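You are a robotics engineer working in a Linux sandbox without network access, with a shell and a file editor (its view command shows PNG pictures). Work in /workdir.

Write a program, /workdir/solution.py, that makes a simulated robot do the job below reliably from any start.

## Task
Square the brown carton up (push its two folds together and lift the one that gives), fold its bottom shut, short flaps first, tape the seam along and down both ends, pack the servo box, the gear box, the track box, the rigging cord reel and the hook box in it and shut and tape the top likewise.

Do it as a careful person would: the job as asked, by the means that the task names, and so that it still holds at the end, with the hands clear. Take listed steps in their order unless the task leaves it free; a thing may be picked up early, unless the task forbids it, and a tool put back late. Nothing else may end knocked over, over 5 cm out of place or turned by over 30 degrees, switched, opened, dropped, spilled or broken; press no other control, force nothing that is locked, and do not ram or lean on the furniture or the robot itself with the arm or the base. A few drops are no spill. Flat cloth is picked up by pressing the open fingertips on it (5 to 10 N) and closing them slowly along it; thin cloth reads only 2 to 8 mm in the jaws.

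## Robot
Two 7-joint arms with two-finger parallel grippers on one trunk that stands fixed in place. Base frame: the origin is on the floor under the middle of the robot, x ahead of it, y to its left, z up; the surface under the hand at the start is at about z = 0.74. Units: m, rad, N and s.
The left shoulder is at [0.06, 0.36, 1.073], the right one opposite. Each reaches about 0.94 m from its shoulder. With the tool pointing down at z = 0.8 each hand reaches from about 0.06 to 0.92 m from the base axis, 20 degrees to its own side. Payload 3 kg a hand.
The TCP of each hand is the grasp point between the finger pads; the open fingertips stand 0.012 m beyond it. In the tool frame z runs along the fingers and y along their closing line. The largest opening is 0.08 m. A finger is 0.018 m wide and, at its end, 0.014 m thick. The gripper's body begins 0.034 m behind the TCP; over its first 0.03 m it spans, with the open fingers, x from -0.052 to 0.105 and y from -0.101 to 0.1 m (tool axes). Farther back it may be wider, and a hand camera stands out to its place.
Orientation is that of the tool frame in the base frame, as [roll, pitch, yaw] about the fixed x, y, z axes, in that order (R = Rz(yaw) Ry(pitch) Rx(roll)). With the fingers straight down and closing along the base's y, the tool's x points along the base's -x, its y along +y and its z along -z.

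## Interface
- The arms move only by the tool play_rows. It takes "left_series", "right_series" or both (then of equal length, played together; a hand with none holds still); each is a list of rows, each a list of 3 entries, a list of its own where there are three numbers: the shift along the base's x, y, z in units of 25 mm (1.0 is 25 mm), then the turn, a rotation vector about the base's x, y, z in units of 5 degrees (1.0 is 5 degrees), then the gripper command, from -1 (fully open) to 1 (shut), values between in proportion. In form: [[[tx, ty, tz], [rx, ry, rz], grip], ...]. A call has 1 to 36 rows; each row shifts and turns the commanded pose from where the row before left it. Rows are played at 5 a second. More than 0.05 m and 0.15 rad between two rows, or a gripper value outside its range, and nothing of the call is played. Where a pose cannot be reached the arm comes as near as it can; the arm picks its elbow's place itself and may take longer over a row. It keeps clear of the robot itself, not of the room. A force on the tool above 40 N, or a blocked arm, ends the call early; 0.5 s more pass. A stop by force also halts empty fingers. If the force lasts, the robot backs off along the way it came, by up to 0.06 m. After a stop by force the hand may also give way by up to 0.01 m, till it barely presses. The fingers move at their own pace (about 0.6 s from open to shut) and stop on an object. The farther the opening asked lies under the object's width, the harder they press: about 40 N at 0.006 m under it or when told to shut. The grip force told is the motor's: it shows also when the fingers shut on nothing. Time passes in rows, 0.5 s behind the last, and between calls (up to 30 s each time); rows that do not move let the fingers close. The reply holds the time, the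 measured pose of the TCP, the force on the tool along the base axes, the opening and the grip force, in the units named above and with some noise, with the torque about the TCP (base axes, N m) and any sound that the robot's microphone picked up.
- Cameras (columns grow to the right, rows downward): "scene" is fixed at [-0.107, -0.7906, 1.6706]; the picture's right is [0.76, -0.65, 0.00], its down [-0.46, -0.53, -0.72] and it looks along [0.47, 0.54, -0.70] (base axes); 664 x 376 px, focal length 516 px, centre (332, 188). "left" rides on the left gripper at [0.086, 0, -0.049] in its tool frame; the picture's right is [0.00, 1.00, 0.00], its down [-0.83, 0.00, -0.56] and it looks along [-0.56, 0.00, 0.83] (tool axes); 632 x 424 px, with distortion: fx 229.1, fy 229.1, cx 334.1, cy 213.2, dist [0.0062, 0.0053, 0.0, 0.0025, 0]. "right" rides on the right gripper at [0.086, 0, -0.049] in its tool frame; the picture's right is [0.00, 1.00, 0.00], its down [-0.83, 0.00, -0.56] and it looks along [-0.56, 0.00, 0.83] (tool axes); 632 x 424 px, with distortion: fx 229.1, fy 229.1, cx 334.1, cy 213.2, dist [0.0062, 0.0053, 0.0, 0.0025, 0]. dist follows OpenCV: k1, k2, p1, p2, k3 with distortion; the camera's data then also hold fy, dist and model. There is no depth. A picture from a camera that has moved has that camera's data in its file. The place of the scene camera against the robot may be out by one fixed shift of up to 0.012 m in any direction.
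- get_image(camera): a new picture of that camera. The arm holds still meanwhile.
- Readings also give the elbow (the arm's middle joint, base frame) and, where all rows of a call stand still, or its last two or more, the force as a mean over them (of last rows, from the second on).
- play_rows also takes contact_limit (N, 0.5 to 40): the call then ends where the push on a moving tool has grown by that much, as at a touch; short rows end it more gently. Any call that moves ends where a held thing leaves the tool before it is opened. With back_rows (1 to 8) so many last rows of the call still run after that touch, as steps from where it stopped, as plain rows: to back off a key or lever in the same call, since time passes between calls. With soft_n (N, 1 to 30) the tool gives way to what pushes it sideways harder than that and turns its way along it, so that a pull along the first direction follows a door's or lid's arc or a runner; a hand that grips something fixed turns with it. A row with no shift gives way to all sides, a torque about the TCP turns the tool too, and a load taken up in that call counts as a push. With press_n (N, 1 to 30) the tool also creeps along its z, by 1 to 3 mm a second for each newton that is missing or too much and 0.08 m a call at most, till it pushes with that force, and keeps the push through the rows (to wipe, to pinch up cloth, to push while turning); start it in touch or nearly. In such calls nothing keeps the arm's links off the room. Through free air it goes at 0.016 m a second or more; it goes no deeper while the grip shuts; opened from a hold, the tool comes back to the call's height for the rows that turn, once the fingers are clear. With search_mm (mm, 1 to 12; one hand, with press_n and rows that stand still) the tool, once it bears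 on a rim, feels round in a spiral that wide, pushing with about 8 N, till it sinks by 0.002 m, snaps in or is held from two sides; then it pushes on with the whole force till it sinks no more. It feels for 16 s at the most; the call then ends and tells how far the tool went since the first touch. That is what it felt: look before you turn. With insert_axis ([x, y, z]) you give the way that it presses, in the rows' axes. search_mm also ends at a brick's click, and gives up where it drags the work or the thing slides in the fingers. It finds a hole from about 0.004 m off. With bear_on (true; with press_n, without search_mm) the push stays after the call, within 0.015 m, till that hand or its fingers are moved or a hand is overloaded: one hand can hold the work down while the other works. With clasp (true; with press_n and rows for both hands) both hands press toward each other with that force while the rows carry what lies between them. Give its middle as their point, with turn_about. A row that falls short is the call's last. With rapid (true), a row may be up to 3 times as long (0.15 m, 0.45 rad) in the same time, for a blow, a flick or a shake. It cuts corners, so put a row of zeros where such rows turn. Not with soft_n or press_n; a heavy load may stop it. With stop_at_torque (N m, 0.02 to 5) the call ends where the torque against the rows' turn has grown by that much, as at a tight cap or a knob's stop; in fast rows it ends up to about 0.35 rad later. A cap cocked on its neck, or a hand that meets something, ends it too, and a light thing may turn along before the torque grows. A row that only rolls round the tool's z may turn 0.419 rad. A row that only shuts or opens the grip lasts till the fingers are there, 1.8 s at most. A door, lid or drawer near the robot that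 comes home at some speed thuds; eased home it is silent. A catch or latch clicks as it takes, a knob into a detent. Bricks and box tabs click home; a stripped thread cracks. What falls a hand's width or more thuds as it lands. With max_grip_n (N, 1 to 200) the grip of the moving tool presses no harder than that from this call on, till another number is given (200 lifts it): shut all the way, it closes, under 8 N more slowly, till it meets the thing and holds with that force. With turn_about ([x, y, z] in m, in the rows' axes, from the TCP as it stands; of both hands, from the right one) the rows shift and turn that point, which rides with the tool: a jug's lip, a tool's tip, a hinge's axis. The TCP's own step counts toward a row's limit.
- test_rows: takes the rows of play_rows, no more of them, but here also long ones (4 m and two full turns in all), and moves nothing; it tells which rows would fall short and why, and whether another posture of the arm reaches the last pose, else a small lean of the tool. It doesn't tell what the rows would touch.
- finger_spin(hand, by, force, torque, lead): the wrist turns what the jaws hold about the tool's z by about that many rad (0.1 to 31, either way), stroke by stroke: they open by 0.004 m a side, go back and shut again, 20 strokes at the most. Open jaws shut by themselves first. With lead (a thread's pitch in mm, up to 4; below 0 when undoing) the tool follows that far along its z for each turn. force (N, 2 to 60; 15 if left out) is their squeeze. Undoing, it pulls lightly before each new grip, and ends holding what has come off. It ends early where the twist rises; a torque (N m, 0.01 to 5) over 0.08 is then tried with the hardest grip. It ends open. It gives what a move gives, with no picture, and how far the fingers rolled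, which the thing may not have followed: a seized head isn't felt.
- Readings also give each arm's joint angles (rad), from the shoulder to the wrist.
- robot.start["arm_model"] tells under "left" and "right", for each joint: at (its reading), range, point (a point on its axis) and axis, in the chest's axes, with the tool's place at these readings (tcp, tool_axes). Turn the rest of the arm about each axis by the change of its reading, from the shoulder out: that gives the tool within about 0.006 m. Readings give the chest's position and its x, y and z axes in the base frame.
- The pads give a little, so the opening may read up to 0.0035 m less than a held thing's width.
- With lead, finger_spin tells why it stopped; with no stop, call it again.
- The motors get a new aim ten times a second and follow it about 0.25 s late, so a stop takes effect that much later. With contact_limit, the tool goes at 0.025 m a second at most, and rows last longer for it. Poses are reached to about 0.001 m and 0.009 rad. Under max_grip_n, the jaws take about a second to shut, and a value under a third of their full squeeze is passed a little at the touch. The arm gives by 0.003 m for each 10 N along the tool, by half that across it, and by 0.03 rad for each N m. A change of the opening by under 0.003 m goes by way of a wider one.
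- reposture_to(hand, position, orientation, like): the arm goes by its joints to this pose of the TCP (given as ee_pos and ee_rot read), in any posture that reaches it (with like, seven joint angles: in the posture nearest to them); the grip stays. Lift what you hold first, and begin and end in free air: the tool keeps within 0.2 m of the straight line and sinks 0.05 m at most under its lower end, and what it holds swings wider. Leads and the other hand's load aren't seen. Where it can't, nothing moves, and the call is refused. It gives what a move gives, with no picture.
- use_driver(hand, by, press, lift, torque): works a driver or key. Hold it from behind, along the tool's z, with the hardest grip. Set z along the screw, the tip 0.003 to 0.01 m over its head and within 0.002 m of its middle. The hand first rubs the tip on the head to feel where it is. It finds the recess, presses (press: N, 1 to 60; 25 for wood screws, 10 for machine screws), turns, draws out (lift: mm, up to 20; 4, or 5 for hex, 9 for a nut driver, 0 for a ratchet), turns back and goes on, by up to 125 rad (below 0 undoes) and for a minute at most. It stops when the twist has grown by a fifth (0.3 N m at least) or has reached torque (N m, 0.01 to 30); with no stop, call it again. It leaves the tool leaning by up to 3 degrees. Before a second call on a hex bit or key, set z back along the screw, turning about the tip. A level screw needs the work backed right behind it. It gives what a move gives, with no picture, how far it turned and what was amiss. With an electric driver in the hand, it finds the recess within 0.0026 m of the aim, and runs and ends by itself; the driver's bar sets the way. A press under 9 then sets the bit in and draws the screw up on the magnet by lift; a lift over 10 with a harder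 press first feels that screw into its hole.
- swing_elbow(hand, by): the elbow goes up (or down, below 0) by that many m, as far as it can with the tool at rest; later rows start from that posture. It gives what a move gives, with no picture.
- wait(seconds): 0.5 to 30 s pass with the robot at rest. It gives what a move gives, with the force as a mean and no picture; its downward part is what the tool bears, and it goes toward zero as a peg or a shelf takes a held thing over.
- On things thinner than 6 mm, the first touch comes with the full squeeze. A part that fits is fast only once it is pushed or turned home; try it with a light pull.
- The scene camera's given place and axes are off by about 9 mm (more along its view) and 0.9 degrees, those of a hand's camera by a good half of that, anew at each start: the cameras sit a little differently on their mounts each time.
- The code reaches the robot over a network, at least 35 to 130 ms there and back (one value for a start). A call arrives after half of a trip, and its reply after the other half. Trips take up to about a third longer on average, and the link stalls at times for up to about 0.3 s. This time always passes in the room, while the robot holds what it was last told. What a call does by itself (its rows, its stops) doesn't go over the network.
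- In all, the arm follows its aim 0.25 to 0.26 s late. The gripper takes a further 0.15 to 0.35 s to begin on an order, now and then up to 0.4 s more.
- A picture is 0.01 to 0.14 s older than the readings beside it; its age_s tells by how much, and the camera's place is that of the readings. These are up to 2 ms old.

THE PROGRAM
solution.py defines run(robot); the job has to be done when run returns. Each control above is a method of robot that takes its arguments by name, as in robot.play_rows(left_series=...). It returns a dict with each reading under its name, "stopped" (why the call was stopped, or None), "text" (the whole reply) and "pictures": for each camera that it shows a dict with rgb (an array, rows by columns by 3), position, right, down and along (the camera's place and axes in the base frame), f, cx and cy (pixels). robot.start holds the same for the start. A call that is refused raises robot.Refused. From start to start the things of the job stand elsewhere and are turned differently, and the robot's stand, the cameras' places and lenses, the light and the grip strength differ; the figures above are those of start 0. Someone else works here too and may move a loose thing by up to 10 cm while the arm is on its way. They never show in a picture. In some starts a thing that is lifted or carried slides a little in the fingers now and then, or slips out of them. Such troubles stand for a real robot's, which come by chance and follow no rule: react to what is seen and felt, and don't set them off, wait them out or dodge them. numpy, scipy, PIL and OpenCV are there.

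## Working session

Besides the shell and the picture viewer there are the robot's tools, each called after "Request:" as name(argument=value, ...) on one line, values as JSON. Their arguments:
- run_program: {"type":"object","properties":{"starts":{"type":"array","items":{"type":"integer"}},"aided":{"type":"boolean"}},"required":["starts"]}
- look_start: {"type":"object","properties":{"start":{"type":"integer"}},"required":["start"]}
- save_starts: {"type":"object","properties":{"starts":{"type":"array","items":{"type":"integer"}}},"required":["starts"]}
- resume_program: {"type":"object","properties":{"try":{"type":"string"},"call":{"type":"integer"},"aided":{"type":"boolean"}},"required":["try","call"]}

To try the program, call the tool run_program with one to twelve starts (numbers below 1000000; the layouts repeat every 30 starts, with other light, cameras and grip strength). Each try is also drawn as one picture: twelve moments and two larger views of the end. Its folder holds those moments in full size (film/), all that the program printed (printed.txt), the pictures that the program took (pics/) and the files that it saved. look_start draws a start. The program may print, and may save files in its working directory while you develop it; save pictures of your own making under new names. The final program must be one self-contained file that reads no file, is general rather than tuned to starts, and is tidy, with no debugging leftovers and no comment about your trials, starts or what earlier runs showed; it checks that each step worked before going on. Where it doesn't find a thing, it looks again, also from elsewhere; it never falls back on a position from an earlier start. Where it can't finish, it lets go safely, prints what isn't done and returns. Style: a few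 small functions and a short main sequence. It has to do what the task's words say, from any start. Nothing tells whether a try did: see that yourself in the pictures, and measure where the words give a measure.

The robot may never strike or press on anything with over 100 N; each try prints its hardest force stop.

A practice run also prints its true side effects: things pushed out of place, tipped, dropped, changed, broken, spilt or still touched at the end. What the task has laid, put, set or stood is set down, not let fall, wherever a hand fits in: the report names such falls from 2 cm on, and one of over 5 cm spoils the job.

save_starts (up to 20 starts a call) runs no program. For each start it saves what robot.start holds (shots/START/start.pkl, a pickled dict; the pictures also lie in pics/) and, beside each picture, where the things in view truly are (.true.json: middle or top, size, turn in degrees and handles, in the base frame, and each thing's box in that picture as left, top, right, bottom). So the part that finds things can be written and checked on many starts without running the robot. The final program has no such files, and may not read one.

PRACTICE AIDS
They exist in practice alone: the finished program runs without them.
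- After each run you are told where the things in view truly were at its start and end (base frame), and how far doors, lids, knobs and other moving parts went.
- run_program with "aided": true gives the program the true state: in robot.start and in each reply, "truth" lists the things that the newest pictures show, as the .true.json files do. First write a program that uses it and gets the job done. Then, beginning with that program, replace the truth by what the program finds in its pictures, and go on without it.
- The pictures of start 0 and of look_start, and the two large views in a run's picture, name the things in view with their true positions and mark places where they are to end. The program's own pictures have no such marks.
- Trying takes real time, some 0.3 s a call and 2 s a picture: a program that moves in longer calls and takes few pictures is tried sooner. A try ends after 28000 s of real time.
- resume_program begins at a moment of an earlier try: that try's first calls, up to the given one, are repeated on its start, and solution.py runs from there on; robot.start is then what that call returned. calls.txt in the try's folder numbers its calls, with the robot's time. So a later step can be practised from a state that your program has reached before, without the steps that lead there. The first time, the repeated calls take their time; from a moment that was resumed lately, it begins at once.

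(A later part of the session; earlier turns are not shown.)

```bash
cd /workdir && cat solution.py | sed -n 1,520p
```

```text
"""Erects a carton, tapes its bottom, packs five goods in it and tapes its top."""
from collections import namedtuple
from contextlib import suppress
from itertools import combinations

import cv2
import numpy as np
from scipy.optimize import least_squares
from scipy.spatial.transform import Rotation

X, Y, Z = np.eye(3)
HANDS = ('left', 'right')
SHOULDER = {'left': (0.06, 0.36, 0), 'right': (0.06, -0.36, 0)}
PARKING = {'left': (0.57, 0.2, 1.12), 'right': (0.57, -0.45, 1.12)}
TIP = 0.012                                    # fingertips beyond the TCP
CAMERA = np.array([0.086, 0, -0.049])          # in the tool frame
DROOP = Rotation.from_euler('y', -20.5, degrees=True).as_matrix()   # the tool in the axes of the tape gun it holds
ROLLER = np.array([-0.1805, -0.032, -0.001]) @ DROOP                # the gun's roller in the tool frame
TABLE = 0.74
BOARD = TABLE + 0.006
HALF_LENGTH, HALF_WIDTH, HALF_HEIGHT = 0.1, 0.07, 0.0475
UPRIGHT = TABLE + HALF_HEIGHT                  # height of the carton's middle on its bottom
UPTURNED = TABLE + 0.116                       # and on its open top flaps

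COLOURS = {'red': (3, 14, 0.4), 'yellow': (43, 9, 0.65), 'green': (140, 25, 0.27), 'blue': (216, 13, 0.42),
           'purple': (283, 37, 0.3)}           # hue, its tolerance, least saturation

Thing = namedtuple('Thing', 'middle along')    # along is the level direction of its length
Carton = namedtuple('Carton', 'middle along state')
Good = namedtuple('Good', 'name colour size slot')

GOODS = (Good('servo box', 'blue', (0.062, 0.044, 0.026), (0.003, -0.031)),
         Good('gear box', 'red', (0.056, 0.05, 0.024), (0.004, 0.033)),
         Good('track box', 'green', (0.084, 0.036, 0.028), (0.052, 0)),
         Good('rigging cord reel', 'yellow', (0.044, 0.044, 0.028), (-0.048, 0.037)),
         Good('hook box', 'purple', (0.07, 0.034, 0.03), (-0.05, -0.026)))


class Trouble(Exception):
    """A step did not go as it should."""


def require(condition, complaint):
    if not condition:
        raise Trouble(complaint)


# ---------------------------------------------------------------- geometry

def vec(*values):
    return np.array(values, float)


def unit(v):
    return v / np.linalg.norm(v)


def level(p, z=0):
    return vec(p[0], p[1], z)


def apart(p, q):
    return np.linalg.norm(level(p) - level(q))


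def sind(degrees):
    return np.sin(np.radians(degrees))


def cosd(degrees):
    return np.cos(np.radians(degrees))


def rot(axis, degrees):
    return Rotation.from_rotvec(unit(axis) * np.radians(degrees)).as_matrix()


def heading(degrees):
    return vec(cosd(degrees), sind(degrees), 0)


def bearing(v):
    return np.degrees(np.arctan2(v[1], v[0]))


def left_of(v):
    return np.cross(Z, v)


def frame(z, x):
    """Tool orientation with the fingers along z and the camera on the side of x."""
    z = unit(z)
    x = unit(x - z * (x @ z))
    return np.column_stack([x, np.cross(z, x), z])


DOWN = frame(-Z, -X)


def jaws(opening):
    return max(-1.0, 1 - opening / 0.04)


def shifted(pose, by):
    return (pose[0] + by, *pose[1:])


def homeward(hand, p, reach):
    """The level shift that brings p within this reach of the hand's shoulder."""
    way = level(SHOULDER[hand] - p)
    return unit(way) * max(0, np.linalg.norm(way) - reach)


# ---------------------------------------------------------------- motion

class Arms:
    """Moves the hands through waypoints (position, orientation, grip); None keeps a value."""

    def __init__(self, robot):
        self.robot, self.now, self.heard = robot, robot.start, ''
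        self.grip = {h: jaws(self.opening(h)) for h in HANDS}
        self.aim, self.adrift = {}, set()
        self.aim_here(*HANDS)

    def aim_here(self, *hands):
        """Where the commanded pose is not known, the measured one stands in for it till the hand is next parked."""
        self.aim.update({h: self.pose(h) for h in hands})
        self.adrift.update(hands)

    def pose(self, hand):
        return vec(*self.now[hand + '_ee_pos']), Rotation.from_euler('xyz', self.now[hand + '_ee_rot']).as_matrix()

    def force(self, hand):
        return vec(*self.now.get(hand + '_mean force', self.now[hand + '_force']))

    def torque(self, hand):
        return vec(*self.now[hand + '_wrist_torque'])

    def opening(self, hand):
        return self.now[hand + '_opening']

    def clamping(self):
        """The force with which the hands press toward each other."""
        return (self.force('left') - self.force('right')) @ unit(self.pose('left')[0] - self.pose('right')[0]) / 2

    def by(self, hand, shift):
        return (self.aim[hand][0] + shift,)

    def rows(self, ways, step, turn):
        series = {h: [] for h in ways}
        for i in range(max(map(len, ways.values()))):
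            legs = {}
            for hand, way in ways.items():
                old = (*self.aim[hand], self.grip[hand])
                given = (*(way[i] if i < len(way) else ()), None, None, None)
                p, R, self.grip[hand] = (o if g is None else g for o, g in zip(old, given))
                legs[hand] = p - old[0], Rotation.from_matrix(R @ old[1].T).as_rotvec()
                self.aim[hand] = p, R
            count = int(max(max(np.linalg.norm(s) / step, np.linalg.norm(t) / turn) for s, t in legs.values())) + 1
            for hand, (s, t) in legs.items():
                row = [(s / count / 0.025).tolist(), (np.degrees(t) / count / 5).tolist(), float(self.grip[hand])]
                series[hand] += [row] * count
        return series

    def move(self, left=None, right=None, step=0.04, turn=0.14, still=0, **options):
        ways = {h: way + [()] * still for h, way in zip(HANDS, (left, right)) if way}
        series = self.rows(ways, step, turn)
        for i in range(0, len(series[next(iter(ways))]), 36):
            self.now = self.robot.play_rows(**{h + '_series': s[i:i + 36] for h, s in series.items()}, **options)
            self.heard += ''.join(line for line in self.now['text'].splitlines() if line.startswith('heard'))
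            if self.now['stopped']:
                break
        short = [h for h in ways if np.linalg.norm(self.pose(h)[0] - self.aim[h][0]) > 0.02]
        if short or self.now['stopped'] or 'press_n' in options:
            self.aim_here(*ways)
        require(not self.now['stopped'], self.now['stopped'])
        require(not short or 'press_n' in options, 'a hand fell short')

    def one(self, hand, way, **options):
        self.move(**{hand: way}, **options)

    def pairs(self, way, **options):
        left, right = zip(*way)
        self.move(list(left), list(right), **options)

    def squeeze(self, hand, grip, force=200):
        self.one(hand, [(None, None, grip)], still=4, max_grip_n=force)

    def spread(self, distance):
        away = unit(level(self.aim['left'][0] - self.aim['right'][0])) * distance
        self.move([self.by('left', away)], [self.by('right', -away)], step=0.01)

    def wait(self, seconds):
        self.now = self.robot.wait(seconds=seconds)

    def park(self, *hands):
        """Up as straight as the arm reaches, then out to the hand's own side; by its joints if it falls short up there."""
        above = {h: level(self.aim[h][0], max(self.aim[h][0][2], 1.06)) for h in hands or HANDS}
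        try:
            self.move(**{h: [(p + homeward(h, p, 0.75),), (vec(*PARKING[h]), DOWN)] for h, p in above.items()})
        except Trouble:
            if self.now['stopped'] or min(self.pose(h)[0][2] for h in above) < 1:
                raise
        for hand in above:
            self.set_elbow(hand, 0.1)

    def retreat(self):
        """After a mishap: frees what is clamped between the hands and parks them."""
        self.wait(0.5)
        self.aim_here(*HANDS)
        if self.clamping() > 3:
            self.spread(0.025)
        self.park()

    def set_elbow(self, hand, swivel):
        """Gives the parked arm a known posture and aim; a greater swivel keeps the elbow up as the hand reaches across."""
        if hand in self.adrift or abs(self.now[hand + '_joint angles'][0] - swivel) > 0.15:
            self.now = self.robot.reposture_to(hand=hand, position=list(PARKING[hand]), orientation=[np.pi, 0, np.pi],
                                               like=[swivel, -0.05, 0.3 - swivel, 2.05, 0, 1.15, 0.3])
            self.aim[hand] = vec(*PARKING[hand]), DOWN
            self.adrift.discard(hand)


# ---------------------------------------------------------------- pictures

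View = namedtuple('View', 'rgb position axes lens dist')


def view_of(picture, error):
    """The picture with its camera shifted and turned by error, in the camera's own axes."""
    axes = np.column_stack([picture[k] for k in ('right', 'down', 'along')])
    lens = np.array([[picture['f'], 0, picture['cx']], [0, picture['fy'], picture['cy']], [0, 0, 1]])
    return View(picture['rgb'], picture['position'] + axes @ error[:3],
                axes @ Rotation.from_rotvec(error[3:]).as_matrix(), lens, vec(*picture['dist']))


def pixels(view, points):
    x, y, z = np.moveaxis((points - view.position) @ view.axes, -1, 0)
    x, y = (np.clip(v / np.maximum(z, 1e-3), -3, 3) for v in (x, y))
    k1, k2, p1, p2, k3 = view.dist
    r2 = x * x + y * y
    k = 1 + r2 * (k1 + r2 * (k2 + r2 * k3))
    x, y = x * k + 2 * p1 * x * y + p2 * (r2 + 2 * x * x), y * k + 2 * p2 * x * y + p1 * (r2 + 2 * y * y)
    return np.stack([x, y, np.ones_like(x)], -1) @ view.lens[:2].T


def rays(view, places):
    flat = cv2.undistortPoints(np.float64(places).reshape(-1, 1, 2), view.lens, view.dist)[:, 0]
    return np.column_stack([flat, np.ones(len(flat))]) @ view.axes.T


def colours(view, points):
    """What the picture shows at a two-dimensional array of points."""
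    return cv2.remap(view.rgb, np.float32(pixels(view, points)), None, cv2.INTER_LINEAR, borderMode=cv2.BORDER_REPLICATE)


def grid(middle, along, reach, pitch):
    """A level square of points; its rows run along, its columns to the left."""
    ticks = np.arange(-round(reach / pitch), round(reach / pitch) + 1) * pitch
    return middle + ticks[:, None, None] * along + ticks[:, None] * left_of(along)


def on_level(view, places, z):
    ways = rays(view, places)
    return view.position + ways * (z - view.position[2]) / ways[:, 2:]


def in_sight(view, points):
    """Whether the points lie in the picture, clear of the fingers at its lower edge."""
    x, y = np.moveaxis(pixels(view, points) / view.rgb.shape[1::-1], -1, 0)
    return (x > 0.01) & (x < 0.99) & (y > 0.01) & (y < 0.99) & ((y < 0.67) | (np.abs(x - 0.52) < 0.15))


def peak(scores):
    """Row and column of the highest score, between the cells."""
    at = np.unravel_index(np.argmax(scores[1:-1, 1:-1]), np.subtract(scores.shape, 2))
    around = scores[at[0]:at[0] + 3, at[1]:at[1] + 3]
    return vec(*(i + 1 + (c - a) / (4 * b - 2 * a - 2 * c + 1e-9) for i, (a, b, c) in zip(at, (around[:, 1], around[1]))))


def matches(a, b, ground, half, search):
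    """Pixels in two views that show the same patches of the table; half and search are in cells of ground."""
    grey_a, grey_b = (cv2.cvtColor(colours(v, ground), cv2.COLOR_RGB2GRAY) for v in (a, b))
    edge = half + search
    both = cv2.erode(np.uint8(in_sight(a, ground) & in_sight(b, ground)), np.ones((2 * edge, 2 * edge)), borderValue=0)
    corners = cv2.goodFeaturesToTrack(grey_a, 600, 0.003, 9, mask=both, blockSize=7)
    found = []
    for j, i in [] if corners is None else np.int32(corners[:, 0]):
        scores = cv2.matchTemplate(grey_b[i - edge:i + edge + 1, j - edge:j + edge + 1],
                                   grey_a[i - half:i + half + 1, j - half:j + half + 1], cv2.TM_CCOEFF_NORMED)
        if scores.max() > 0.85 and np.ptp(np.argwhere(scores > scores.max() - 0.06), axis=0).max() < 5:
            found.append((ground[i, j], ground[i, j] + level(peak(scores) - search) * 0.001))
    found = np.reshape(found, (-1, 2, 3))
    return pixels(a, found[:, 0]), pixels(b, found[:, 1])


def colour_gains(pictures):
    """The gains that take out a camera's colour cast, by the table's wood."""
    r, g, b = np.log(np.concatenate([cv2.blur(picture['rgb'], (4, 4)).reshape(-1, 3) for picture in pictures]) + 4.0).T
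    wood = (r - b > 0.15) & (np.abs(g - b - 0.45) < 0.35) & (r - g < 0.45) & (g > np.log(70)) & (r < np.log(252))
    require(wood.mean() > 0.05, 'too little of the table shows to set the colours by')
    return np.exp([0.19 - np.median((r - g)[wood]), 0, np.median((g - b)[wood]) - 0.325])


def mount_error(pictures, target):
    """How the camera sits on its mount: the error that makes its views of the table agree."""

    def misses(error):
        out = [error / vec(4, 4, 7, 7, 7, 7) * 0.4]
        for a, b, places_a, places_b in pairs:
            if len(places_a):
                a, b = view_of(a, error), view_of(b, error)
                gap = on_level(a, places_a, TABLE) - on_level(b, places_b, TABLE)
                parallax = rays(a, places_a) / rays(a, places_a)[:, 2:] - rays(b, places_b) / rays(b, places_b)[:, 2:]
                size = np.linalg.norm(parallax, axis=1)
                out += [np.cross(gap, parallax)[:, 2] / size, np.sum(gap * parallax, 1) / size / np.hypot(1, 4 * size)]
        return np.concatenate(out) * 1000

    ground, error = grid(level(target, TABLE), X, 0.33, 0.001), np.zeros(6)
    for half, search, scale in ((12, 20, 1.5), (9, 7, 0.5), (9, 5, 0.3)):
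        pairs = [(a, b, *matches(view_of(a, error), view_of(b, error), ground, half, search))
                 for a, b in combinations(pictures, 2)]
        error = least_squares(misses, error, loss='cauchy', f_scale=scale, x_scale=0.005).x
    require(np.sum(np.abs(misses(error)) < 0.6) > 150, 'too little of the table shows to set the camera by')
    return error


# ---------------------------------------------------------------- finding things in a picture

def mirrored(edges, *mirrors):
    edges = np.array(edges)
    for mirror in mirrors or (X, Y):
        edges = np.concatenate([edges, edges[:, ::-1] * (1 - 2 * mirror)])
    return edges


def polygon(corners):
    return list(zip(corners, corners[1:]))


# The edges that show from above, as (along, across, up) from a thing's middle, with the thing to their left.
LONG_RIM = (0.098, 0.0725, 0.116), (0, 0.0725, 0.116)
LONG_CREASE = (0.098, 0.0725, 0.0475), (0, 0.0725, 0.0475)
CARTON = {
    'flat': mirrored(polygon([(0.0995, 0, 0.006), (0.0995, 0.115, 0.007), (-0.2395, 0.115, 0.009), (-0.2395, 0, 0.006)])
                     + [((-0.0345, 0.114, 0.012), (-0.0345, 0.049, 0.012)), ((-0.0405, 0.049, 0.012), (-0.0405, 0.114, 0.012))], Y),
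    'tube': mirrored(polygon([(0.0995, 0, 0.146), (0.0995, 0.116, 0.146), (0, 0.116, 0.146)])),
    'open': mirrored([LONG_RIM, ((0.1025, 0, 0.1125), (0.1025, 0.066, 0.1125))]),
    'half': mirrored([LONG_RIM, ((0.098, 0.0715, 0.05), (0.098, 0.0715, 0.116)), ((0.1015, 0, 0.044), (0.1015, 0.064, 0.044)),
                      ((0.0325, 0.064, 0.053), (0.0325, 0, 0.053))]),
    'roof': mirrored([LONG_CREASE, ((0.098, 0.024, 0.093), (0.098, 0.07, 0.049)), ((0.031, 0.015, 0.047), (0.031, 0, 0.047))]),
    'taped': mirrored([LONG_CREASE, ((0.1, 0, 0.0475), (0.1, 0.068, 0.0475))])}
LEAFLET = mirrored(polygon([(0.05, 0.21, 0.087), (0, 0.21, 0), (0, 0, 0)]), Y)
GUN = np.array(polygon([vec(0.035, 0.009, 0.029) + heading(a) * 0.038 for a in range(0, 361, 30)])
               + polygon([(-0.046, -0.004, 0.008), (-0.159, -0.004, 0.008), (-0.159, -0.028, 0.008), (-0.046, -0.028, 0.008)]))


def hsv(rgb):
    return cv2.split(cv2.cvtColor(cv2.GaussianBlur(np.float32(rgb) / 255, (0, 0), 1), cv2.COLOR_RGB2HSV))


def colour_mask(rgb, colour):
    hue, saturation, value = hsv(rgb)
    if colour == 'white':
        return (saturation < 0.3) & (value > 0.7 * np.percentile(value[saturation < 0.3], 97))
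    middle, width, least = COLOURS[colour]
    glaring = np.maximum(1, value / 0.45)
    return (np.abs((hue - middle + 180) % 360 - 180) < width) & (saturation * glaring > least) & (value > 0.07)


def card_mask(rgb):
    """Card is a slightly redder brown than the table's wood."""
    r, g, b = cv2.split(np.log(cv2.GaussianBlur(np.float32(rgb), (0, 0), 1.3) + 4))
    redness, brown = r - g - 0.4 * (g - b), (r - b > 0.33) & (r - g > 0.1)
    redness -= np.percentile(redness[brown & (g - b < 0.7)], 30)
    return brown * np.clip(redness / 0.022 - 0.35, 0, 1) * (redness < 0.3)


def edge_steps(view, outline, poses, spread, samples):
    """The step in colour and that in the mask across each short piece of the outline, in each pose (x, y, z, bearing)."""
    marks = []
    for a, b in outline:
        pieces = max(1, round(np.linalg.norm(b - a) / 0.035))
        line = a + (b - a) * (np.arange(pieces * samples)[:, None] + 0.5) / (pieces * samples)
        inward = unit(left_of(b - a)) if apart(a, b) else -X * np.sign(a[0])
        marks += np.split(line[:, None] + np.outer((spread, -spread), inward), pieces)
    turns = Rotation.from_euler('z', -poses[:, 3:], degrees=True).as_matrix()
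    seen = colours(view, poses[:, None, :3] + np.reshape(marks, (-1, 3)) @ turns).reshape(len(poses), -1, samples, 2, 4)
    steps = (seen[..., 0, :] - seen[..., 1, :]).mean(2)
    return np.log1p(np.linalg.norm(steps[..., :3] * (1, 3, 2), axis=-1) / 3), steps[..., 3]


def fit_outline(view, mask, outline, guess):
    """The best place for the outline near the guess, and how well it shows there (0 to 2)."""
    pose = vec(*guess.middle, bearing(guess.along))
    layers = np.dstack([cv2.cvtColor(np.float32(view.rgb) / 255, cv2.COLOR_RGB2Lab), np.float32(mask)])
    view = view._replace(rgb=cv2.GaussianBlur(layers, (0, 0), 1))
    for step, count, spread, samples, weight in ((0.005, 26, 0.005, 2, 5), (0.001, 6, 0.0025, 6, 1), (0.0003, 4, 0.002, 10, 0)):
        ticks = np.arange(-count, count + 1) * step
        shifts = np.array([(x, y, 0, 0) for x in ticks for y in ticks])
        tried = [pose + shifts + (0, 0, 0, turn) for turn in ticks * 700 if abs(turn) < 46]
        scores = [np.dot((1, weight), np.mean(edge_steps(view, outline, p, spread, samples), -1)) for p in tried]
        pose = np.concatenate(tried)[np.argmax(scores)]
    colour, masked = edge_steps(view, outline, pose[None], 0.004, 10)
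    return Thing(pose[:3], heading(pose[3])), masked.mean() + np.mean((colour > 1.2) | (masked > 0.4))


def find_outline(view, colour, outline, guess):
    thing, score = fit_outline(view, colour_mask(view.rgb, colour), outline, guess)
    return thing if score > 1.2 else None


def taped_share(view, carton):
    """How much of the seam is covered by tape, which is a stronger colour than the card beside it or else glares."""
    points = grid(carton.middle + Z * HALF_HEIGHT, carton.along, 0.09, 0.005)
    _, saturation, value = hsv(colours(view, points))
    seam, beside = [16, 17, 19, 20], [7, 11, 25, 29]
    stronger, brighter = (layer[:, seam].min(1) / layer[:, beside].mean(1) for layer in (saturation, value))
    lit = value[:, beside[::3]].mean(1) > 0.6 * np.percentile(view.rgb.max(2), 85) / 255
    return np.mean(lit & (((stronger > 1.15) & (brighter > 0.6)) | (brighter > 1.12)))


def find_carton(view, guesses):
    """The guess (a Carton) that fits the picture best, moved to where it shows."""
    best, least = None, 1.1
    for guess in guesses:
        thing, score = fit_outline(view, card_mask(view.rgb), CARTON[guess.state], guess)
        if guess.state == 'taped':
            score += 0.5 if taped_share(view, thing) > 0.5 else -1
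        if score > least:
            best, least = Carton(*thing, guess.state), score
    return best


def blobs(layers, bridge):
    """The outlines of what shows in both layers, with gaps from glare and lettering bridged."""
    a, b = (cv2.morphologyEx(np.uint8(layer), cv2.MORPH_CLOSE, np.ones((bridge, bridge))) for layer in layers)
    return cv2.findContours(cv2.morphologyEx(a & b, cv2.MORPH_OPEN, np.ones((3, 3))), cv2.RETR_EXTERNAL, cv2.CHAIN_APPROX_SIMPLE)[0]


def find_block(view, colour, size, near, reach):
    """A block of this colour and about this size within reach of near: where its colour shows both at its foot and its top."""
    ground = grid(level(near, BOARD), X, reach, 0.001)
    layers = [colour_mask(colours(view, ground + Z * up), colour) for up in (0, size[2])]
    best, least = None, np.inf
    for blob in (*blobs(layers, 7), *blobs(layers, 25)):
        corners = cv2.boxPoints(cv2.minAreaRect(blob))[:, ::-1] * 0.001
        short, long = sorted((level(corners[1] - corners[0]), level(corners[2] - corners[1])), key=np.linalg.norm)
        length, width = np.linalg.norm(long), np.linalg.norm(short)
        if size[0] - 0.018 < length < size[0] + 0.02 and size[2] - 0.008 < width < size[1] + 0.015:
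            misfit = abs(length - size[0]) + abs(width - size[1]) + 0.1 * (1 - cv2.contourArea(blob) / length / width / 1e6)
            if misfit < least:
                along = max((long, short), key=lambda side: abs(unit(side)[1])) if size[0] < 1.2 * size[1] else long
                best, least = Thing(ground[0, 0] + level(corners.mean(0)), unit(along)), misfit
    return best


def find_disc(view, size, near, reach):
    """The flange of a standing reel: an evenly pale ring round a dark hole."""
    ground = grid(level(near, BOARD + size[2]), X, reach, 0.001)
    pale = np.float32(colours(view, ground).min(2)) + 8
    radius = np.hypot(*np.mgrid[-17:18, -17:18])
    ring, hole = np.uint8((radius > 10) & (radius < 17)), np.exp(-(radius / 3) ** 2)
    scores = np.log(cv2.erode(pale, ring, borderValue=8) / cv2.filter2D(pale, -1, hole / hole.sum()))
    return Thing(ground[0, 0] + level(peak(scores)) * 0.001, Y) if scores.max() > 0.52 else None


def find_good(view, good, near, reach):
    found = find_disc(view, good.size, near, reach) if good.colour == 'yellow' else None
    found = found or find_block(view, good.colour, good.size, near, reach)
    return found and found._replace(along=found.along * np.sign(found.along @ heading(120)))


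def overlook(outline, thing):
    """The point to look at, and the height over it from which the whole outline shows."""
    low, high = outline.min((0, 1)), outline.max((0, 1))
    return thing.middle + thing.along * (low[0] + high[0]) / 2 + Z * high[2], max(high - low) + 0.005


class Eyes:
    """Finds things with the hands' cameras."""

    VIEWPOINTS = ((0 * X, 0, 0), (0 * X, 25, 0.06), (0 * X, -25, 0.1), (-0.15 * Y, 0, 0.1), (0.15 * Y, 0, 0.1),
                  (-0.12 * X, 0, 0.1), (0.12 * X, 0, 0.1))    # shift, yaw, added height

    def __init__(self, arms):
        self.arms, self.errors, self.gains, self.view = arms, {}, {}, None

    def picture(self, hand):
        return self.arms.robot.get_image(camera=hand)['pictures'][hand]

    def glance(self, hand):
        view = view_of(self.picture(hand), self.errors[hand])
        self.view = view._replace(rgb=np.uint8(np.clip(view.rgb * self.gains[hand], 0, 255)))
        return self.view

    def hover(self, hand, target, height, yaw=0, lean=15):
        """Brings the camera over the target, or as near to that as the arm reaches with ease."""
        camera = target + Z * height - heading(yaw) * height * sind(27 - lean) + 0.7 * homeward(hand, target, 0.62)
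        R = rot(Z, yaw) @ rot(Y, lean) @ DOWN
        self.arms.one(hand, [(camera - R @ CAMERA, R, 1 if self.arms.grip[hand] == 1 else -1)], still=2)

    def calibrate(self, hand, target):
        pictures = []
        for yaw, lean, height in ((-60, 10, 0.3), (0, 30, 0.3), (60, 10, 0.3), (0, 0, 0.36)):
            self.hover(hand, target, height, yaw, lean)
            pictures.append(self.picture(hand))
        self.errors[hand], self.gains[hand] = mount_error(pictures, target), colour_gains(pictures)

    def search(self, hand, name, find, sight, guesses):
        """Looks from over each guess and then from round about; what shows off centre is looked at again."""
        for shift, yaw, higher in self.VIEWPOINTS:
            places = [guess._replace(middle=guess.middle + shift) for guess in guesses]
            for place in places:
                target, height = sight(place)
                self.hover(hand, target, height + higher, yaw)
                found = find(self.glance(hand), places)
                if found and apart(sight(found)[0], target) > 0.04:
                    self.hover(hand, *sight(found), yaw)
                    found = find(self.glance(hand), [found] + [other for other in places if other[2:] != found[2:]])
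```

```bash
cd /workdir && sed -n 520,800p solution.py
```

```text
                    found = find(self.glance(hand), [found] + [other for other in places if other[2:] != found[2:]])
                if found:
                    return found
        raise Trouble(f'the {name} is nowhere to be seen')

    def carton(self, hand, *guesses):
        return self.search(hand, 'carton', find_carton, lambda carton: overlook(CARTON[carton.state], carton), guesses)

    def outlined(self, name, colour, outline, guess):
        return self.search('right', name, lambda view, places: find_outline(view, colour, outline, places[0]),
                           lambda thing: overlook(outline, thing), [guess])

    def good(self, good, guess):
        return self.search('left', good.name, lambda view, places: find_good(view, good, places[0].middle, 0.22),
                           lambda thing: (thing.middle, 0.26), [guess])


# ---------------------------------------------------------------- erecting and turning the carton

def square_up(arms, carton, goal):
    """Pushes the folds together, lifts the right one and bends the walls past square so that they rest square."""
    u = carton.along
    c = level(carton.middle, TABLE) - u * 0.003

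    def lifter(along, up, lean=22, roll=12, yaw=0):
        """The right hand with the corner of one fingertip on the right fold."""
        R = rot(Z, -yaw) @ rot(u, roll) @ frame(-Z * cosd(lean) - u * sind(lean), -u)
        return c + u * along + Z * up - left_of(u) * 0.008 - R @ vec(-0.009, -0.025, TIP), R, jaws(0.05)

    def backer(along, up=0.0025, lean=0):
        """The left hand with the edge of its fingertips behind the left fold."""
        R = frame(-Z * cosd(lean) + u * sind(lean), u)
        return c + u * along + Z * up - R @ vec(-0.009, 0, TIP), R, jaws(0.04)

    def opening(angle, depth):
        depth *= np.interp(angle, [16, 24, 40], [1, 0.4, 0.13])
        return backer(0.1 - depth - 0.14 * (1 - cosd(angle))), lifter(-0.244 + depth, 0.14 * sind(angle) - 0.001)

    def raising(angle):
        f, foot = np.interp(angle, [45, 84], [0, 1]), np.interp(angle, [45, 55], [-0.141, -0.21])
        return (backer(foot + 0.2 + max(-0.0015, 0.038 - 0.0685 * cosd(angle)), max(0.0025, 0.0685 * sind(angle) - 0.048)),
                lifter(foot - 0.14 * cosd(angle) - 0.0025 + 0.002 * f, 0.14 * sind(angle) - 0.001 - 0.003 * f,
                       22 - 22 * f, 12 + 3 * f, 45 * f))

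    def leaning(angle, press):
        """The other fingertip bears on the upper wall, so that the lower one holds on the table."""
        return lifter(-0.2105 - 0.14 * cosd(angle) + 0.009 * cosd(angle) / sind(angle),
                      0.14 * sind(angle) - 0.001 - press, 0, 10, 45)

    beside = backer(0.111, 0.0035, 20), lifter(-0.248, 0.004)
    arms.pairs([[shifted(p, Z * up) for p in beside] for up in (0.12, 0.06)])
    arms.pairs([beside], step=0.005, contact_limit=10)
    arms.move([backer(0.103, 0.0035, 20), backer(0.101)], step=0.003)
    depth = 0.011
    for _ in range(4):
        arms.pairs([opening(2, depth)], step=0.003, still=2)
        if arms.clamping() > 27:
            break
        depth += min(29 - arms.clamping(), 12) / 2000
    require(arms.clamping() > 22, 'the folds are not between the fingers')
    arms.pairs([opening(a, depth) for a in (3, 4, 5, 6, 8, 10, 12, 14, 16, 20, 24)], step=0.02, still=2)
    if not 2 < arms.clamping() < 19:
        arms.pairs([opening(a, depth * 0.4) for a in (16, 8, 2)] + [beside], step=0.005)
        raise Trouble('the fold did not give')
    arms.pairs([opening(a, depth) for a in (28, 32, 36, 40, 45)], step=0.02, still=2)
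    arms.pairs([raising(a) for a in (*range(46, 56), *range(58, 89, 2))], step=0.02, still=2)
    arms.move(right=[leaning(88, 0.003)], turn=0.03, still=2)
    arms.move([arms.by('left', u * 0.01), arms.by('left', u * 0.03 + Z * 0.04), arms.by('left', u * 0.15 + Z * 0.2)],
              [leaning(92, 0.003), leaning(96, 0.003)], step=0.02)
    arms.move(right=[leaning(a, 0.003) for a in range(99, 136, 3)], step=0.02, still=10)
    arms.move(right=[leaning(a, 0.001) for a in range(135, 89, -3)], step=0.02, still=2)
    arms.move(right=[arms.by('right', Z * 0.004 - u * 0.006), arms.by('right', Z * 0.03 - u * 0.03)], step=0.005)


def on_wall(middle, inward, reach, line, tilt, camera):
    """Pose with both fingertips on a wall; line rolls the hand about inward, camera is 1 above and -1 below."""
    below = rot(inward * np.sign(inward[1]), line) @ -Z
    z = inward * cosd(tilt) + below * sind(tilt)
    tips = middle - inward * (reach + 0.009 * abs(sind(tilt)))
    return tips - z * TIP, frame(z, -camera * below), jaws(0.052)


def carry(arms, poses, steps, force):
    """Clamps the carton between both hands with this force, takes it through poses(share of the way, gap) and lets go."""
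    arms.pairs([[shifted(p, Z * 0.1) for p in poses(0, 0.022)]])
    arms.pairs([poses(0, 0.022), poses(0, 0.006)], step=0.005, contact_limit=10)
    for gap in np.arange(0, -0.009, -0.001):
        arms.pairs([poses(0, gap)], step=0.003, still=2)
        if arms.clamping() > 6:
            break
    require(arms.clamping() > 6, 'the carton is not between the hands')
    shares = np.linspace(0, 1, steps + 1)
    try:
        for i in range(0, steps, 4):
            gap = max(gap - np.clip(force - arms.clamping(), -4, 4) / 4000, -0.012)
            arms.pairs([poses(f, gap) for f in shares[i:i + 5]], step=0.02, still=2, contact_limit=12)
            require(arms.clamping() > 2, 'the carton has left the hands')
    except Trouble:
        if arms.now['stopped'] and i + 4 < steps:
            arms.pairs([poses(f, gap) for f in shares[i::-1]], step=0.02, contact_limit=12)
        raise
    finally:
        arms.spread(0.025)


def upturn(arms, carton, goal):
    """Rolls the lying carton onto its top flaps, with its length along y."""
    c, u = carton[:2]

    def poses(f, gap, roll_ahead=0):
        roll, lift = np.interp(f, [0.05, 0.95], [0, 90]), np.interp(f, [0, 0.05, 0.95, 1], [0, 0.012, 0.012, 0])
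        axis = heading(np.interp(roll, [0, 90], [bearing(u), 90]))
        middle = level(c + (goal.middle - c) * roll / 90, TABLE + 0.0735 * cosd(roll) + 0.116 * sind(roll) + lift)
        middle += rot(axis, roll) @ (Z * 0.04 + left_of(axis) * 0.012)
        return (on_wall(middle, -axis, 0.103 + gap, roll - 27 + roll_ahead, 22 + 13 * f, -1),
                on_wall(middle, axis, 0.103 + gap, roll - 27, 50 - 15 * f, 1))

    arms.pairs([[shifted(p, Z * 0.15) for p in poses(0, 0.03, 45)]])
    carry(arms, poses, 20, 8)


def turn_over(arms, carton, goal):
    """Rolls the carton from its top flaps onto its taped bottom, with its length along x."""
    c, u = carton[:2]

    def poses(f, gap):
        roll = np.interp(f, [0.15, 0.9], [0, 180])
        height = np.interp(f, [0, 0.15, 0.75, 0.9, 0.975, 1], [UPTURNED, 0.911, 0.911, 0.88, UPRIGHT + 0.01, UPRIGHT + 0.002])
        middle = level(c + (goal.middle - c) * min(f / 0.15, 1), height)
        axis = heading(90 + np.interp(f, [0, 0.15, 0.75, 0.95], [bearing(u), -10, -10, 0]))
        tilt = np.interp(roll, [0, 90, 135, 180], [55, 0, -10, -36])
        return [on_wall(middle, inward, 0.0715 + gap, roll, tilt, -1) for inward in (-axis, axis)]

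    arms.set_elbow('left', 0.7)
    carry(arms, poses, 40, 10)


def slide(arms, carton, goal):
    """Pinches a standing long flap and slides the carton to the goal."""

    def pinch(f):
        along = heading(np.interp(f, [0, 1], [bearing(carton.along), bearing(goal.along)]))
        p = carton.middle + level(goal.middle - carton.middle) * f - left_of(along) * 0.0715
        return p + Z * 0.095, frame(-Z, -along)

    p, R = pinch(0)
    arms.move(right=[(p + Z * 0.05, R, jaws(0.05))])
    arms.move(right=[(p,)], step=0.005, contact_limit=6)
    arms.squeeze('right', 1)
    try:
        require(arms.opening('right') > 0.0012, 'the flap is not in the fingers')
        arms.move(right=[pinch(f) for f in np.linspace(0.1, 1, 10)], step=0.015, turn=0.07, still=2)
    finally:
        arms.squeeze('right', jaws(0.04))


# ---------------------------------------------------------------- folding

def on_flap(hinge, inward, angle, reach, tilt, opening, gap=0.0):
    """Pose with the fingertips on the outside of a flap folded in by angle, reach from its hinge."""
    z = inward * cosd(tilt) - Z * sind(tilt)
    normal = inward * cosd(angle) - Z * sind(angle)
    tips = hinge + reach * (inward * sind(angle) + Z * cosd(angle))
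    tips -= normal * (0.003 + gap + 0.009 * abs(sind(angle - tilt)))
    return tips - z * TIP, frame(z, Z * inward[1]), jaws(opening)


def fold_pair(arms, poses, slow, furthest, gap, seconds):
    """Both hands fold two opposite flaps together and hold them there to set the creases."""
    arms.pairs([[shifted(p, Z * 0.09) for p in poses(0, 0.04)]])
    arms.pairs([poses(0, 0.025), poses(0, 0.005)], step=0.005, contact_limit=8)
    arms.pairs([poses(a, 0) for a in range(0, slow[0], 5)], step=0.008)
    for angle in slow:
        arms.pairs([poses(angle, 0)])
        for _ in range(8):
            if max(np.linalg.norm(arms.force(h)) for h in HANDS) > 21:
                arms.wait(0.5)
    arms.pairs([poses(a, 0) for a in range(slow[-1], furthest, 5)], step=0.008)
    arms.pairs([poses(furthest, gap)], step=0.003, still=2)
    arms.wait(seconds)
    arms.pairs([poses(a, 0) for a in range(furthest, 19, -10)] + [poses(0, 0.02)], step=0.015)


def fold_short_flaps(arms, carton, goal):
    c, u = carton[:2]

    def poses(angle, gap):
        reach = np.interp(angle, [0, 60, 90, 135], [0.035, 0.03, 0.027, 0.022])
        tilt = np.interp(angle, [100, 135], [30, 46])
        return [on_flap(c + out * HALF_LENGTH + Z * 0.0425, -out, angle, reach, tilt, 0.06, gap) for out in (u, -u)]

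    fold_pair(arms, poses, [10], 135, -0.0075, 20)


def fold_long_flaps(arms, carton, goal):
    """They wedge on the edges of the short flaps at first, and get past them only slowly."""
    c, side = carton.middle, left_of(carton.along)

    def poses(angle, gap):
        reach = np.interp(angle, [0, 40, 90], [0.055, 0.05, 0.035])
        return [on_flap(c + out * HALF_WIDTH + Z * 0.046, -out, angle, reach, tilt, 0.076, gap)
                for out, tilt in ((side, 65), (-side, 38))]

    fold_pair(arms, poses, range(12, 39, 2), 90, -0.002, 4)


# ---------------------------------------------------------------- taping

def gun_pose(roller, ahead, lean):
    """Tool pose that puts the roller there, with the handle leaning ahead by lean."""
    R = frame(np.cross(ahead, Z), Z * cosd(lean) + ahead * sind(lean)) @ DROOP
    return roller - R @ ROLLER, R


def roller_at(pose):
    return pose[0] + pose[1] @ ROLLER


def holds_gun(arms):
    return arms.grip['right'] == 1 and 0.018 < arms.opening('right') < 0.027


def gun_grasp(gun, up=0.0):
    c, u = gun
    return c - u * 0.039 - left_of(u) * 0.016 + Z * (up - 0.002), frame(-Z, -u)


def take_gun(arms, eyes, gun):
    arms.move(right=[(*gun_grasp(gun, 0.07), jaws(0.06))], still=1)
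    seen = find_outline(eyes.glance('right'), 'red', GUN, gun)
    require(seen and apart(seen.middle, gun.middle) < 0.02, 'the tape gun has been moved')
    arms.move(right=[gun_grasp(gun)], step=0.005, contact_limit=8)
    arms.squeeze('right', 1, 14)
    require(holds_gun(arms), 'the handle is not in the fingers')


def lift_gun(arms, gun):
    """The gun is too head-heavy for the pads alone: lightly held, it tips till its handle rests against the hand."""
    arms.move(right=[gun_grasp(gun, 0.085)], step=0.008, still=3)
    arms.squeeze('right', 1)
    arms.move(right=[gun_grasp(gun, 0.27)], step=0.03)


def return_gun(arms, gun):
    """Tells whether the gun was still in the hand."""
    held = holds_gun(arms)
    if held:
        here = arms.aim['right'][0]
        with suppress(Trouble):
            arms.move(right=[(level(here, max(here[2] + 0.06, 0.99)),)])
        arms.move(right=[gun_grasp(gun, 0.27), gun_grasp(gun, 0.085)])
        with suppress(Trouble):
            arms.move(right=[gun_grasp(gun, 0.001)], step=0.005, still=2, contact_limit=15, max_grip_n=14)
    arms.squeeze('right', jaws(0.05))
    return held


def rips(arms):
    """The length of the strip by ear: rolled slowly, it rips off three times for each end and twelve times for the seam."""
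    return max(piece.count('rip') for piece in arms.heard.split('snap'))


def roll_to_height(arms, z):
    """It pauses first, since rips in quick succession sound as one."""
    arms.move(right=[(), (), arms.by('right', Z * (z - roller_at(arms.pose('right'))[2]))], step=0.003)


def roll_on_wall(arms, top, inward, give, laid, stages):
    """Rolls to each depth under the top while the rips due there are lacking, and presses till they come.

    The wrist's torque tells the roller's force more finely than the force reading does.
    """
    lever = np.cross(roller_at(arms.pose('right')) - arms.pose('right')[0], -inward)
    free = arms.torque('right')
    for depth, due in stages:
        if rips(arms) >= laid + due:
            continue
        roll_to_height(arms, top[2] - depth)
        firm = 0
        for _ in range(6):
            force = (arms.torque('right') - free) @ lever / (lever @ lever)
```

```bash
cd /workdir && sed -n 800,1069p solution.py
```

```text
            force = (arms.torque('right') - free) @ lever / (lever @ lever)
            if rips(arms) >= laid + due or force > 4.6 or firm == 2:
                break
            firm += force > 3.3
            arms.move(right=[arms.by('right', inward * max(5 - force, 1) * give)], step=0.004, still=1)
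    return rips(arms) >= laid + 3


def tape_seam(arms, carton):
    """One strip up the far end, along the seam and down the near end, while the left hand holds the carton.

    On the ends the handle pries weak jaws apart; leaning it more gives the roller its force with less twist.
    """
    c, u = carton[:2]
    top, ahead, side = c + Z * HALF_HEIGHT, -u, left_of(u)
    far_lean, near_lean, give = (np.interp(arms.now['right_finger_force'], (22, 30), weak_and_strong)
                                 for weak_and_strong in ((13, 5), (73, 62), (0.0027, 0.0013)))

    def gun(along, up, lean):
        return gun_pose(top + ahead * along + Z * up, ahead, lean)

    def roll_on_top(along, lean, still=0):
        goal = level(top + ahead * along, roller_at(arms.pose('right'))[2])
        arms.move(right=[gun_pose(goal, ahead, lean)], step=0.0025, still=still, press_n=8, insert_axis=[0, 0, -1])

    def astride(up):
        return top + ahead * 0.072 + Z * (up + 0.013), frame(-Z - ahead * 0.14, ahead), jaws(0.056)

    def sideways(up):
        return shifted(on_flap(top + u * 0.035 + side * HALF_WIDTH - Z * 0.003, -side, 90, 0.022, 70, 0.06), Z * up)

    aside = gun_pose(top - side * 0.22 + Z * 0.1, ahead, 50)
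    arms.move([astride(0.1), astride(0.05)], [aside, gun_pose(top - side * 0.16 + u * 0.03 + Z * 0.07, ahead, 15)])
    arms.move([astride(-0.005)], step=0.005, still=2)
    arms.move(right=[gun(-0.128, 0.05, 5), gun(-0.128, -0.044, 5), gun(-0.12, -0.044, far_lean)], step=0.025, still=2)
    arms.heard = ''
    far = roll_on_wall(arms, top, ahead, give, 0, ((0.044, 1), (0.0405, 1), (0.037, 1), (0.028, 2), (0.01, 3)))
    roll_to_height(arms, top[2] - 0.004)
    arms.move(right=[gun(-0.117, 0, 5), gun(-0.113, 0.014, 8), gun(-0.102, 0.02, 10), gun(-0.095, 0.016, 10)], step=0.006)
    roll_on_top(-0.094, 10, 8)
    roll_on_top(-0.06, 10)
    require(rips(arms), 'the tape did not take hold')
    arms.move([astride(0.02)], step=0.01)
    arms.move([shifted(astride(0.03), side * 0.2), shifted(sideways(0.08), side * 0.15)])
    roll_on_top(0.075, 20)
    arms.move([sideways(0.05), sideways(0.01)])
    arms.move([sideways(-0.006)], step=0.004, still=2)
    roll_on_top(0.095, 20)
    arms.move(right=[arms.by('right', Z * 0.005)], step=0.004, still=1)
    arms.aim_here('right')
    seam = rips(arms)
    arms.move(right=[gun(0.112, 0.014, 25), gun(0.125, 0.006, 62), gun(0.12, -0.007, near_lean)], step=0.006, turn=0.1, still=2)
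    near = roll_on_wall(arms, top, u, 0.0008, seam, ((0.008, 1), (0.027, 2), (0.0385, 3), (0.042, 3), (0.045, 3)))
    end, arms.heard = roller_at(arms.aim['right']) + ahead * 0.002, ''
    arms.move(right=[gun_pose(end, ahead, 62)], turn=0.07)
    for lean in range(41, 28, -3):
        arms.move(right=[gun_pose(end, ahead, lean)], step=0.005)
        if 'snap' in arms.heard:
            break
    arms.move(right=[arms.by('right', ahead * 0.02)], step=0.004)
    arms.move(right=[gun(0.14, 0.06, 25)], step=0.02)
    arms.move([sideways(0.03)], step=0.01)
    arms.move([shifted(sideways(0.15), side * 0.15)], [aside])
    require(far and seam >= 14 and near, 'the tape did not run off all the way')


# ---------------------------------------------------------------- packing

def room_lacking(place, carton):
    """How far the carton's left wall reaches into the room that the hand needs at this place."""
    c, u = place
    hand = min((c + u * along + left_of(u) * across)[1] for along in (-0.052, 0.105) for across in (-0.1, 0.1))
    return carton.middle[1] + HALF_WIDTH + 0.02 - hand


def finger_room(good, place, others):
    """How far the good and the open fingers beside it stay from the other goods, given as (size, place)."""
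    length, width = good.size[0] / 2 - 0.005, good.size[1] / 2
    spots = [(a, b) for a in (-length, 0, length) for b in (0.005 - width, width - 0.005)]
    spots += [(a, side * (width + b)) for a in (-0.009, 0.009) for side in (-1, 1) for b in (0.012, 0.032)]
    points = place[0] + np.array(spots) @ [place[1], left_of(place[1])]
    return min(((np.abs((points - c) @ np.column_stack([u, left_of(u)])) - vec(*size[:2]) / 2).max(1).min()
                for size, (c, u) in others), default=1)


def draw_clear(arms, good, place, others, board):
    """Draws the good by its top to the nearest place that has room for the fingers, rather inward on the board."""
    shifts = grid(0 * X, X, 0.04, 0.005).reshape(-1, 3)
    shift = min(shifts, key=lambda s: np.linalg.norm(s) + 0.3 * apart(place.middle + s, board.middle)
                - 10 * min(finger_room(good, shifted(place, s), others), 0.008))
    arms.move([good_grasp(good, place, 0.14), (*good_grasp(good, place, 0.035), jaws(0.004))], still=2)
    with suppress(Trouble):
        arms.move([good_grasp(good, place, 0.012)], step=0.0015, contact_limit=3)
    arms.move([arms.by('left', shift * 1.5)], step=0.003, still=1, press_n=4)
    arms.move([arms.by('left', Z * 0.01), arms.by('left', Z * 0.15)])


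def holds_good(arms):
    return arms.grip['left'] == 1 and arms.opening('left') > 0.015


def good_grasp(good, place, up=0.0):
    return level(place.middle, BOARD + good.size[2] - 0.005 + up), frame(-Z, place.along)


def take_good(arms, eyes, good, place):
    arms.move([good_grasp(good, place, 0.14), (*good_grasp(good, place, 0.04), jaws(good.size[1] + 0.021))], still=1)
    seen = find_good(eyes.glance('left'), good, place.middle, 0.08)
    require(seen and apart(seen.middle, place.middle) < 0.016, f'the {good.name} has been moved')
    place = place._replace(middle=(place.middle + seen.middle) / 2)
    arms.move([good_grasp(good, place, 0.028), good_grasp(good, place)], step=0.005, contact_limit=6)
    arms.squeeze('left', 1)
    require(holds_good(arms), f'the {good.name} is not in the fingers')
    arms.move([good_grasp(good, place, 0.185)], step=0.03)


def put_in(arms, good, carton):
    """The hand is wider than the carton, so it goes down as far as the flaps allow."""
    c, u = carton[:2]
    above, slot = c + Z * 0.163, c + u * good.slot[0] + left_of(u) * good.slot[1] + Z * 0.088
    arms.move([(above, frame(-Z, left_of(u)))], step=0.03)
    arms.move([(slot + homeward('left', slot, 0.8),)], step=0.005, contact_limit=6)
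    require(holds_good(arms), f'the {good.name} has slipped')
    arms.squeeze('left', jaws(arms.opening('left') + 0.01))
    arms.move([(above,)])


def put_back(arms, good, place):
    if holds_good(arms):
        arms.move([(level(arms.aim['left'][0], 0.96),), good_grasp(good, place, 0.185), good_grasp(good, place, 0.03)])
        with suppress(Trouble):
            arms.move([good_grasp(good, place)], step=0.005, contact_limit=6)
    arms.squeeze('left', jaws(good.size[1] + 0.021))


# ---------------------------------------------------------------- the job

class Job:
    """The steps of the job; each looks at what came of it and tries again where it has to."""

    def __init__(self, robot):
        self.arms = Arms(robot)
        self.eyes = Eyes(self.arms)
        self.mishaps = Trouble, robot.Refused
        self.carton = self.foot = self.spot = self.board = self.gun = self.gun_home = None

    def attempt(self, act, *arguments):
        try:
            act(*arguments)
            return True
        except self.mishaps as mishap:
            print('Mishap:', mishap)
            self.arms.retreat()
            return False

    def survey(self):
        """The leaflet stands behind the middle of the work place: it tells where to look for the rest and where there is room."""
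        self.arms.park()
        for hand, y in zip(HANDS, (0.1, -0.12)):
            require(any(self.attempt(self.eyes.calibrate, hand, vec(x, y, TABLE)) for x in (0.5, 0.44, 0.56)),
                    f'the {hand} camera cannot be set')
            self.arms.park(hand)
        foot = self.foot = self.eyes.outlined('leaflet', 'white', LEAFLET, Thing(vec(0.73, -0.2, TABLE), X)).middle
        self.spot = vec(np.clip(0.485, foot[0] - 0.255, foot[0] - 0.17), foot[1] + 0.045, TABLE)
        self.gun = Thing(foot + vec(-0.19, -0.29, 0.035), X)
        self.board = Thing(level(foot + vec(-0.21, 0.315, 0), BOARD), Y)
        self.carton = self.eyes.carton('right', Carton(foot + vec(-0.19, 0.085, 0), Y, 'flat'))

    def change(self, act, state, middle=None, along=None):
        """Has act bring the carton into this state, at this place if one is given."""
        for _ in range(5):
            before = self.carton
            goal = Carton(before.middle if middle is None else middle, before.along if along is None else along, state)
            self.arms.park()
            smooth = self.attempt(act, self.arms, before, goal)
            self.arms.park()
            self.carton = self.eyes.carton('right', *((goal, before) if smooth else (before, goal)))
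            if self.carton.state == state and (smooth or act in (square_up, upturn, turn_over)):
                return
        raise Trouble(f'five tries at making the carton "{state}" went wrong')

    def shift(self, place, along):
        for _ in range(3):
            if apart(self.carton.middle, place) > 0.015 or self.carton.along @ along < cosd(6):
                self.change(slide, self.carton.state, level(place, self.carton.middle[2]), along)

    def erect(self):
        self.change(square_up, 'tube', self.carton.middle - self.carton.along * 0.11)
        self.change(upturn, 'open', level(self.spot, UPTURNED), Y)

    def taping_place(self):
        """Far enough out, and turned far enough, for the right arm not to be cramped at the carton's near end."""
        room = np.interp(self.carton.middle[2], [UPRIGHT, UPTURNED], [0.166, 0.148])
        place = vec(np.clip(0.53, self.spot[0], self.foot[0] - room), self.spot[1] + 0.005, TABLE)
        return place, heading(np.interp(place[1], [-0.225, -0.085], [29, 37]))

    def fold(self):
        self.shift(self.spot, Y)
        self.change(fold_short_flaps, 'half')
        self.shift(*self.taping_place())
        self.change(fold_long_flaps, 'roof')

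    def use_gun(self, arms, carton, goal):
        try:
            if not holds_gun(arms):
                self.gun = self.eyes.outlined('tape gun', 'red', GUN, self.gun)
                take_gun(arms, self.eyes, self.gun)
                self.gun_home = self.gun_home or self.gun
                lift_gun(arms, self.gun)
            carton = self.eyes.carton('left', carton)
            require(holds_gun(arms), 'the tape gun has slipped')
            tape_seam(arms, carton)
        finally:
            home = self.gun_home or self.gun
            if return_gun(arms, home):
                self.gun, self.gun_home = home, None

    def tape(self):
        self.change(self.use_gun, 'taped')

    def fetch(self, good, waiting):
        place = self.eyes.good(good, self.board)
        others = [(other.size, find_good(self.eyes.view, other, place.middle, 0.15)) for other in waiting if other != good]
        others = [other for other in others if other[1]]
        lacking = room_lacking(place, self.carton)
        crowded = 0 < lacking < 0.13
        if crowded:
            self.shift(self.carton.middle - Y * (lacking + 0.02), X)
            self.arms.park()
        try:
            for _ in range(3):
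                if finger_room(good, place, others) < 0.002:
                    draw_clear(self.arms, good, place, others, self.board)
                    place = self.eyes.good(good, place)
            take_good(self.arms, self.eyes, good, place)
            if crowded:
                self.shift(self.spot, X)
                self.arms.park()
            put_in(self.arms, good, self.carton)
        except self.mishaps:
            put_back(self.arms, good, place)
            raise

    def pack(self):
        self.change(turn_over, 'open', level(self.spot, UPRIGHT), X)
        waiting, tried = list(GOODS), []
        while waiting:
            good = min(waiting, key=lambda good: tried.count(good) // 2)
            require(tried.count(good) < 6, 'left out: ' + ', '.join(good.name for good in waiting))
            tried.append(good)
            self.shift(self.spot, X)
            self.arms.park()
            released, before = self.attempt(self.fetch, good, waiting), self.carton
            self.arms.park()
            self.carton = self.eyes.carton('right', before)
            seen = find_good(self.eyes.view, good, self.carton.middle, 0.11)
            if seen or released and apart(before.middle, self.carton.middle) < 0.015:
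                waiting.remove(good)


def run(robot):
    job = Job(robot)
    steps = [('finding the carton', job.survey), ('squaring it up', job.erect), ('folding its bottom', job.fold),
             ('taping its bottom', job.tape), ('packing it', job.pack), ('folding its top', job.fold),
             ('taping its top', job.tape)]
    with suppress(*job.mishaps):
        while steps and job.attempt(steps[0][1]):
            steps.pop(0)
        job.arms.park()
    print('Not done: ' + ', '.join(name for name, _ in steps) if steps else 'The carton is packed and taped.')
```

```bash
cd /workdir && ls runs | tail -30; d=$(ls -d runs/079* | head -1); ls $d | head -30; cat t_ends.py; cat t_far.py; cat mk.sh mt.sh
```

```text
070_start240
071_start240
072_start240
073_start240
074_start240
075_start240
076_start0
076_start12
076_start24
076_start28
076_start9
077_start0
078_start14
078_start20
078_start22
078_start26
079_start300
079_start303
079_start306
079_start309
079_start312
079_start314
079_start317
079_start320
079_start322
079_start324
079_start326
079_start328
080_start312
081_start312
calls.txt
film
film.png
pics
printed.txt
solution.py
def run(robot):
    job=Job(robot); arms,eyes=job.arms,job.eyes
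    eyes.errors={h:np.zeros(6) for h in HANDS}
    arms.park()
    T=truth(robot.get_image(camera='scene')); t=T['brown carton']; u=heading(t['yaw']); c=vec(*t['centre']); u=u*np.sign(u[0]); 
    s=np.sign((vec(*T['back wall']['centre'])-c)@left_of(u)) if 'back wall' in T else -1
    c=c+s*left_of(u)*.0715; log(c,u)
    for sg,lean,back,up in((1,0,.07,.125),(-1,-10,.08,.115)):
        R=rot(Z,bearing(u))@rot(Z,0 if sg>0 else 179)@rot(Y,lean)@DOWN
        p=c-sg*u*(.1+back)+Z*up-R@CAMERA
        if sg<0: arms.move(right=[(vec(.5,-.2,1.1),rot(Z,100)@DOWN)])
        try: arms.move(right=[(level(p,1.05),R,-1),(p,)],still=2)
        except Trouble as e: log(e)
        eyes.picture('right'); arms.move(right=[(level(p,1.08),)])
def run(robot):
    arms=Arms(robot); arms.grip['right']=1
    c,u=vec(0.481,-0.113,UPTURNED),heading(24.4)
    top,ahead,side=c+Z*HALF_HEIGHT,-u,left_of(u); dbg_frame(top,ahead,side)
    arms.move(right=[arms.by('right',Z*.004)],step=.005,still=2)
    lever=np.cross(roller_place(arms)-arms.pose('right')[0],-ahead); free=arms.torque('right')
    F=lambda:(arms.torque('right')-free)@lever/(lever@lever)
    def show(t):
        T=truth(arms.now); g=T.get('red tape gun',{})
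        dbg_tape(arms,t+' %.1f '%F()+str(g.get('centre'))+str(g.get('yaw'))+str(T.get('brown carton',{}).get('centre')))
    show('start')
    for i in range(14):
        arms.move(right=[arms.by('right',ahead*.0015)],step=.005,still=1); show('in')
        if F()>6.3: break
    for i in range(14):
        arms.move(right=[arms.by('right',Z*.003)],step=.005); show('up')
#!/bin/bash
# mk.sh [resume dict]
cd /workdir/src; (cat a_core.py dbg.py b[0-9]_*.py c_job.py d_main.py; echo "RESUME=${1:-None}") > /workdir/solution.py
#!/bin/bash
cd /workdir; ./mk.sh; cat $1 >> solution.py
```

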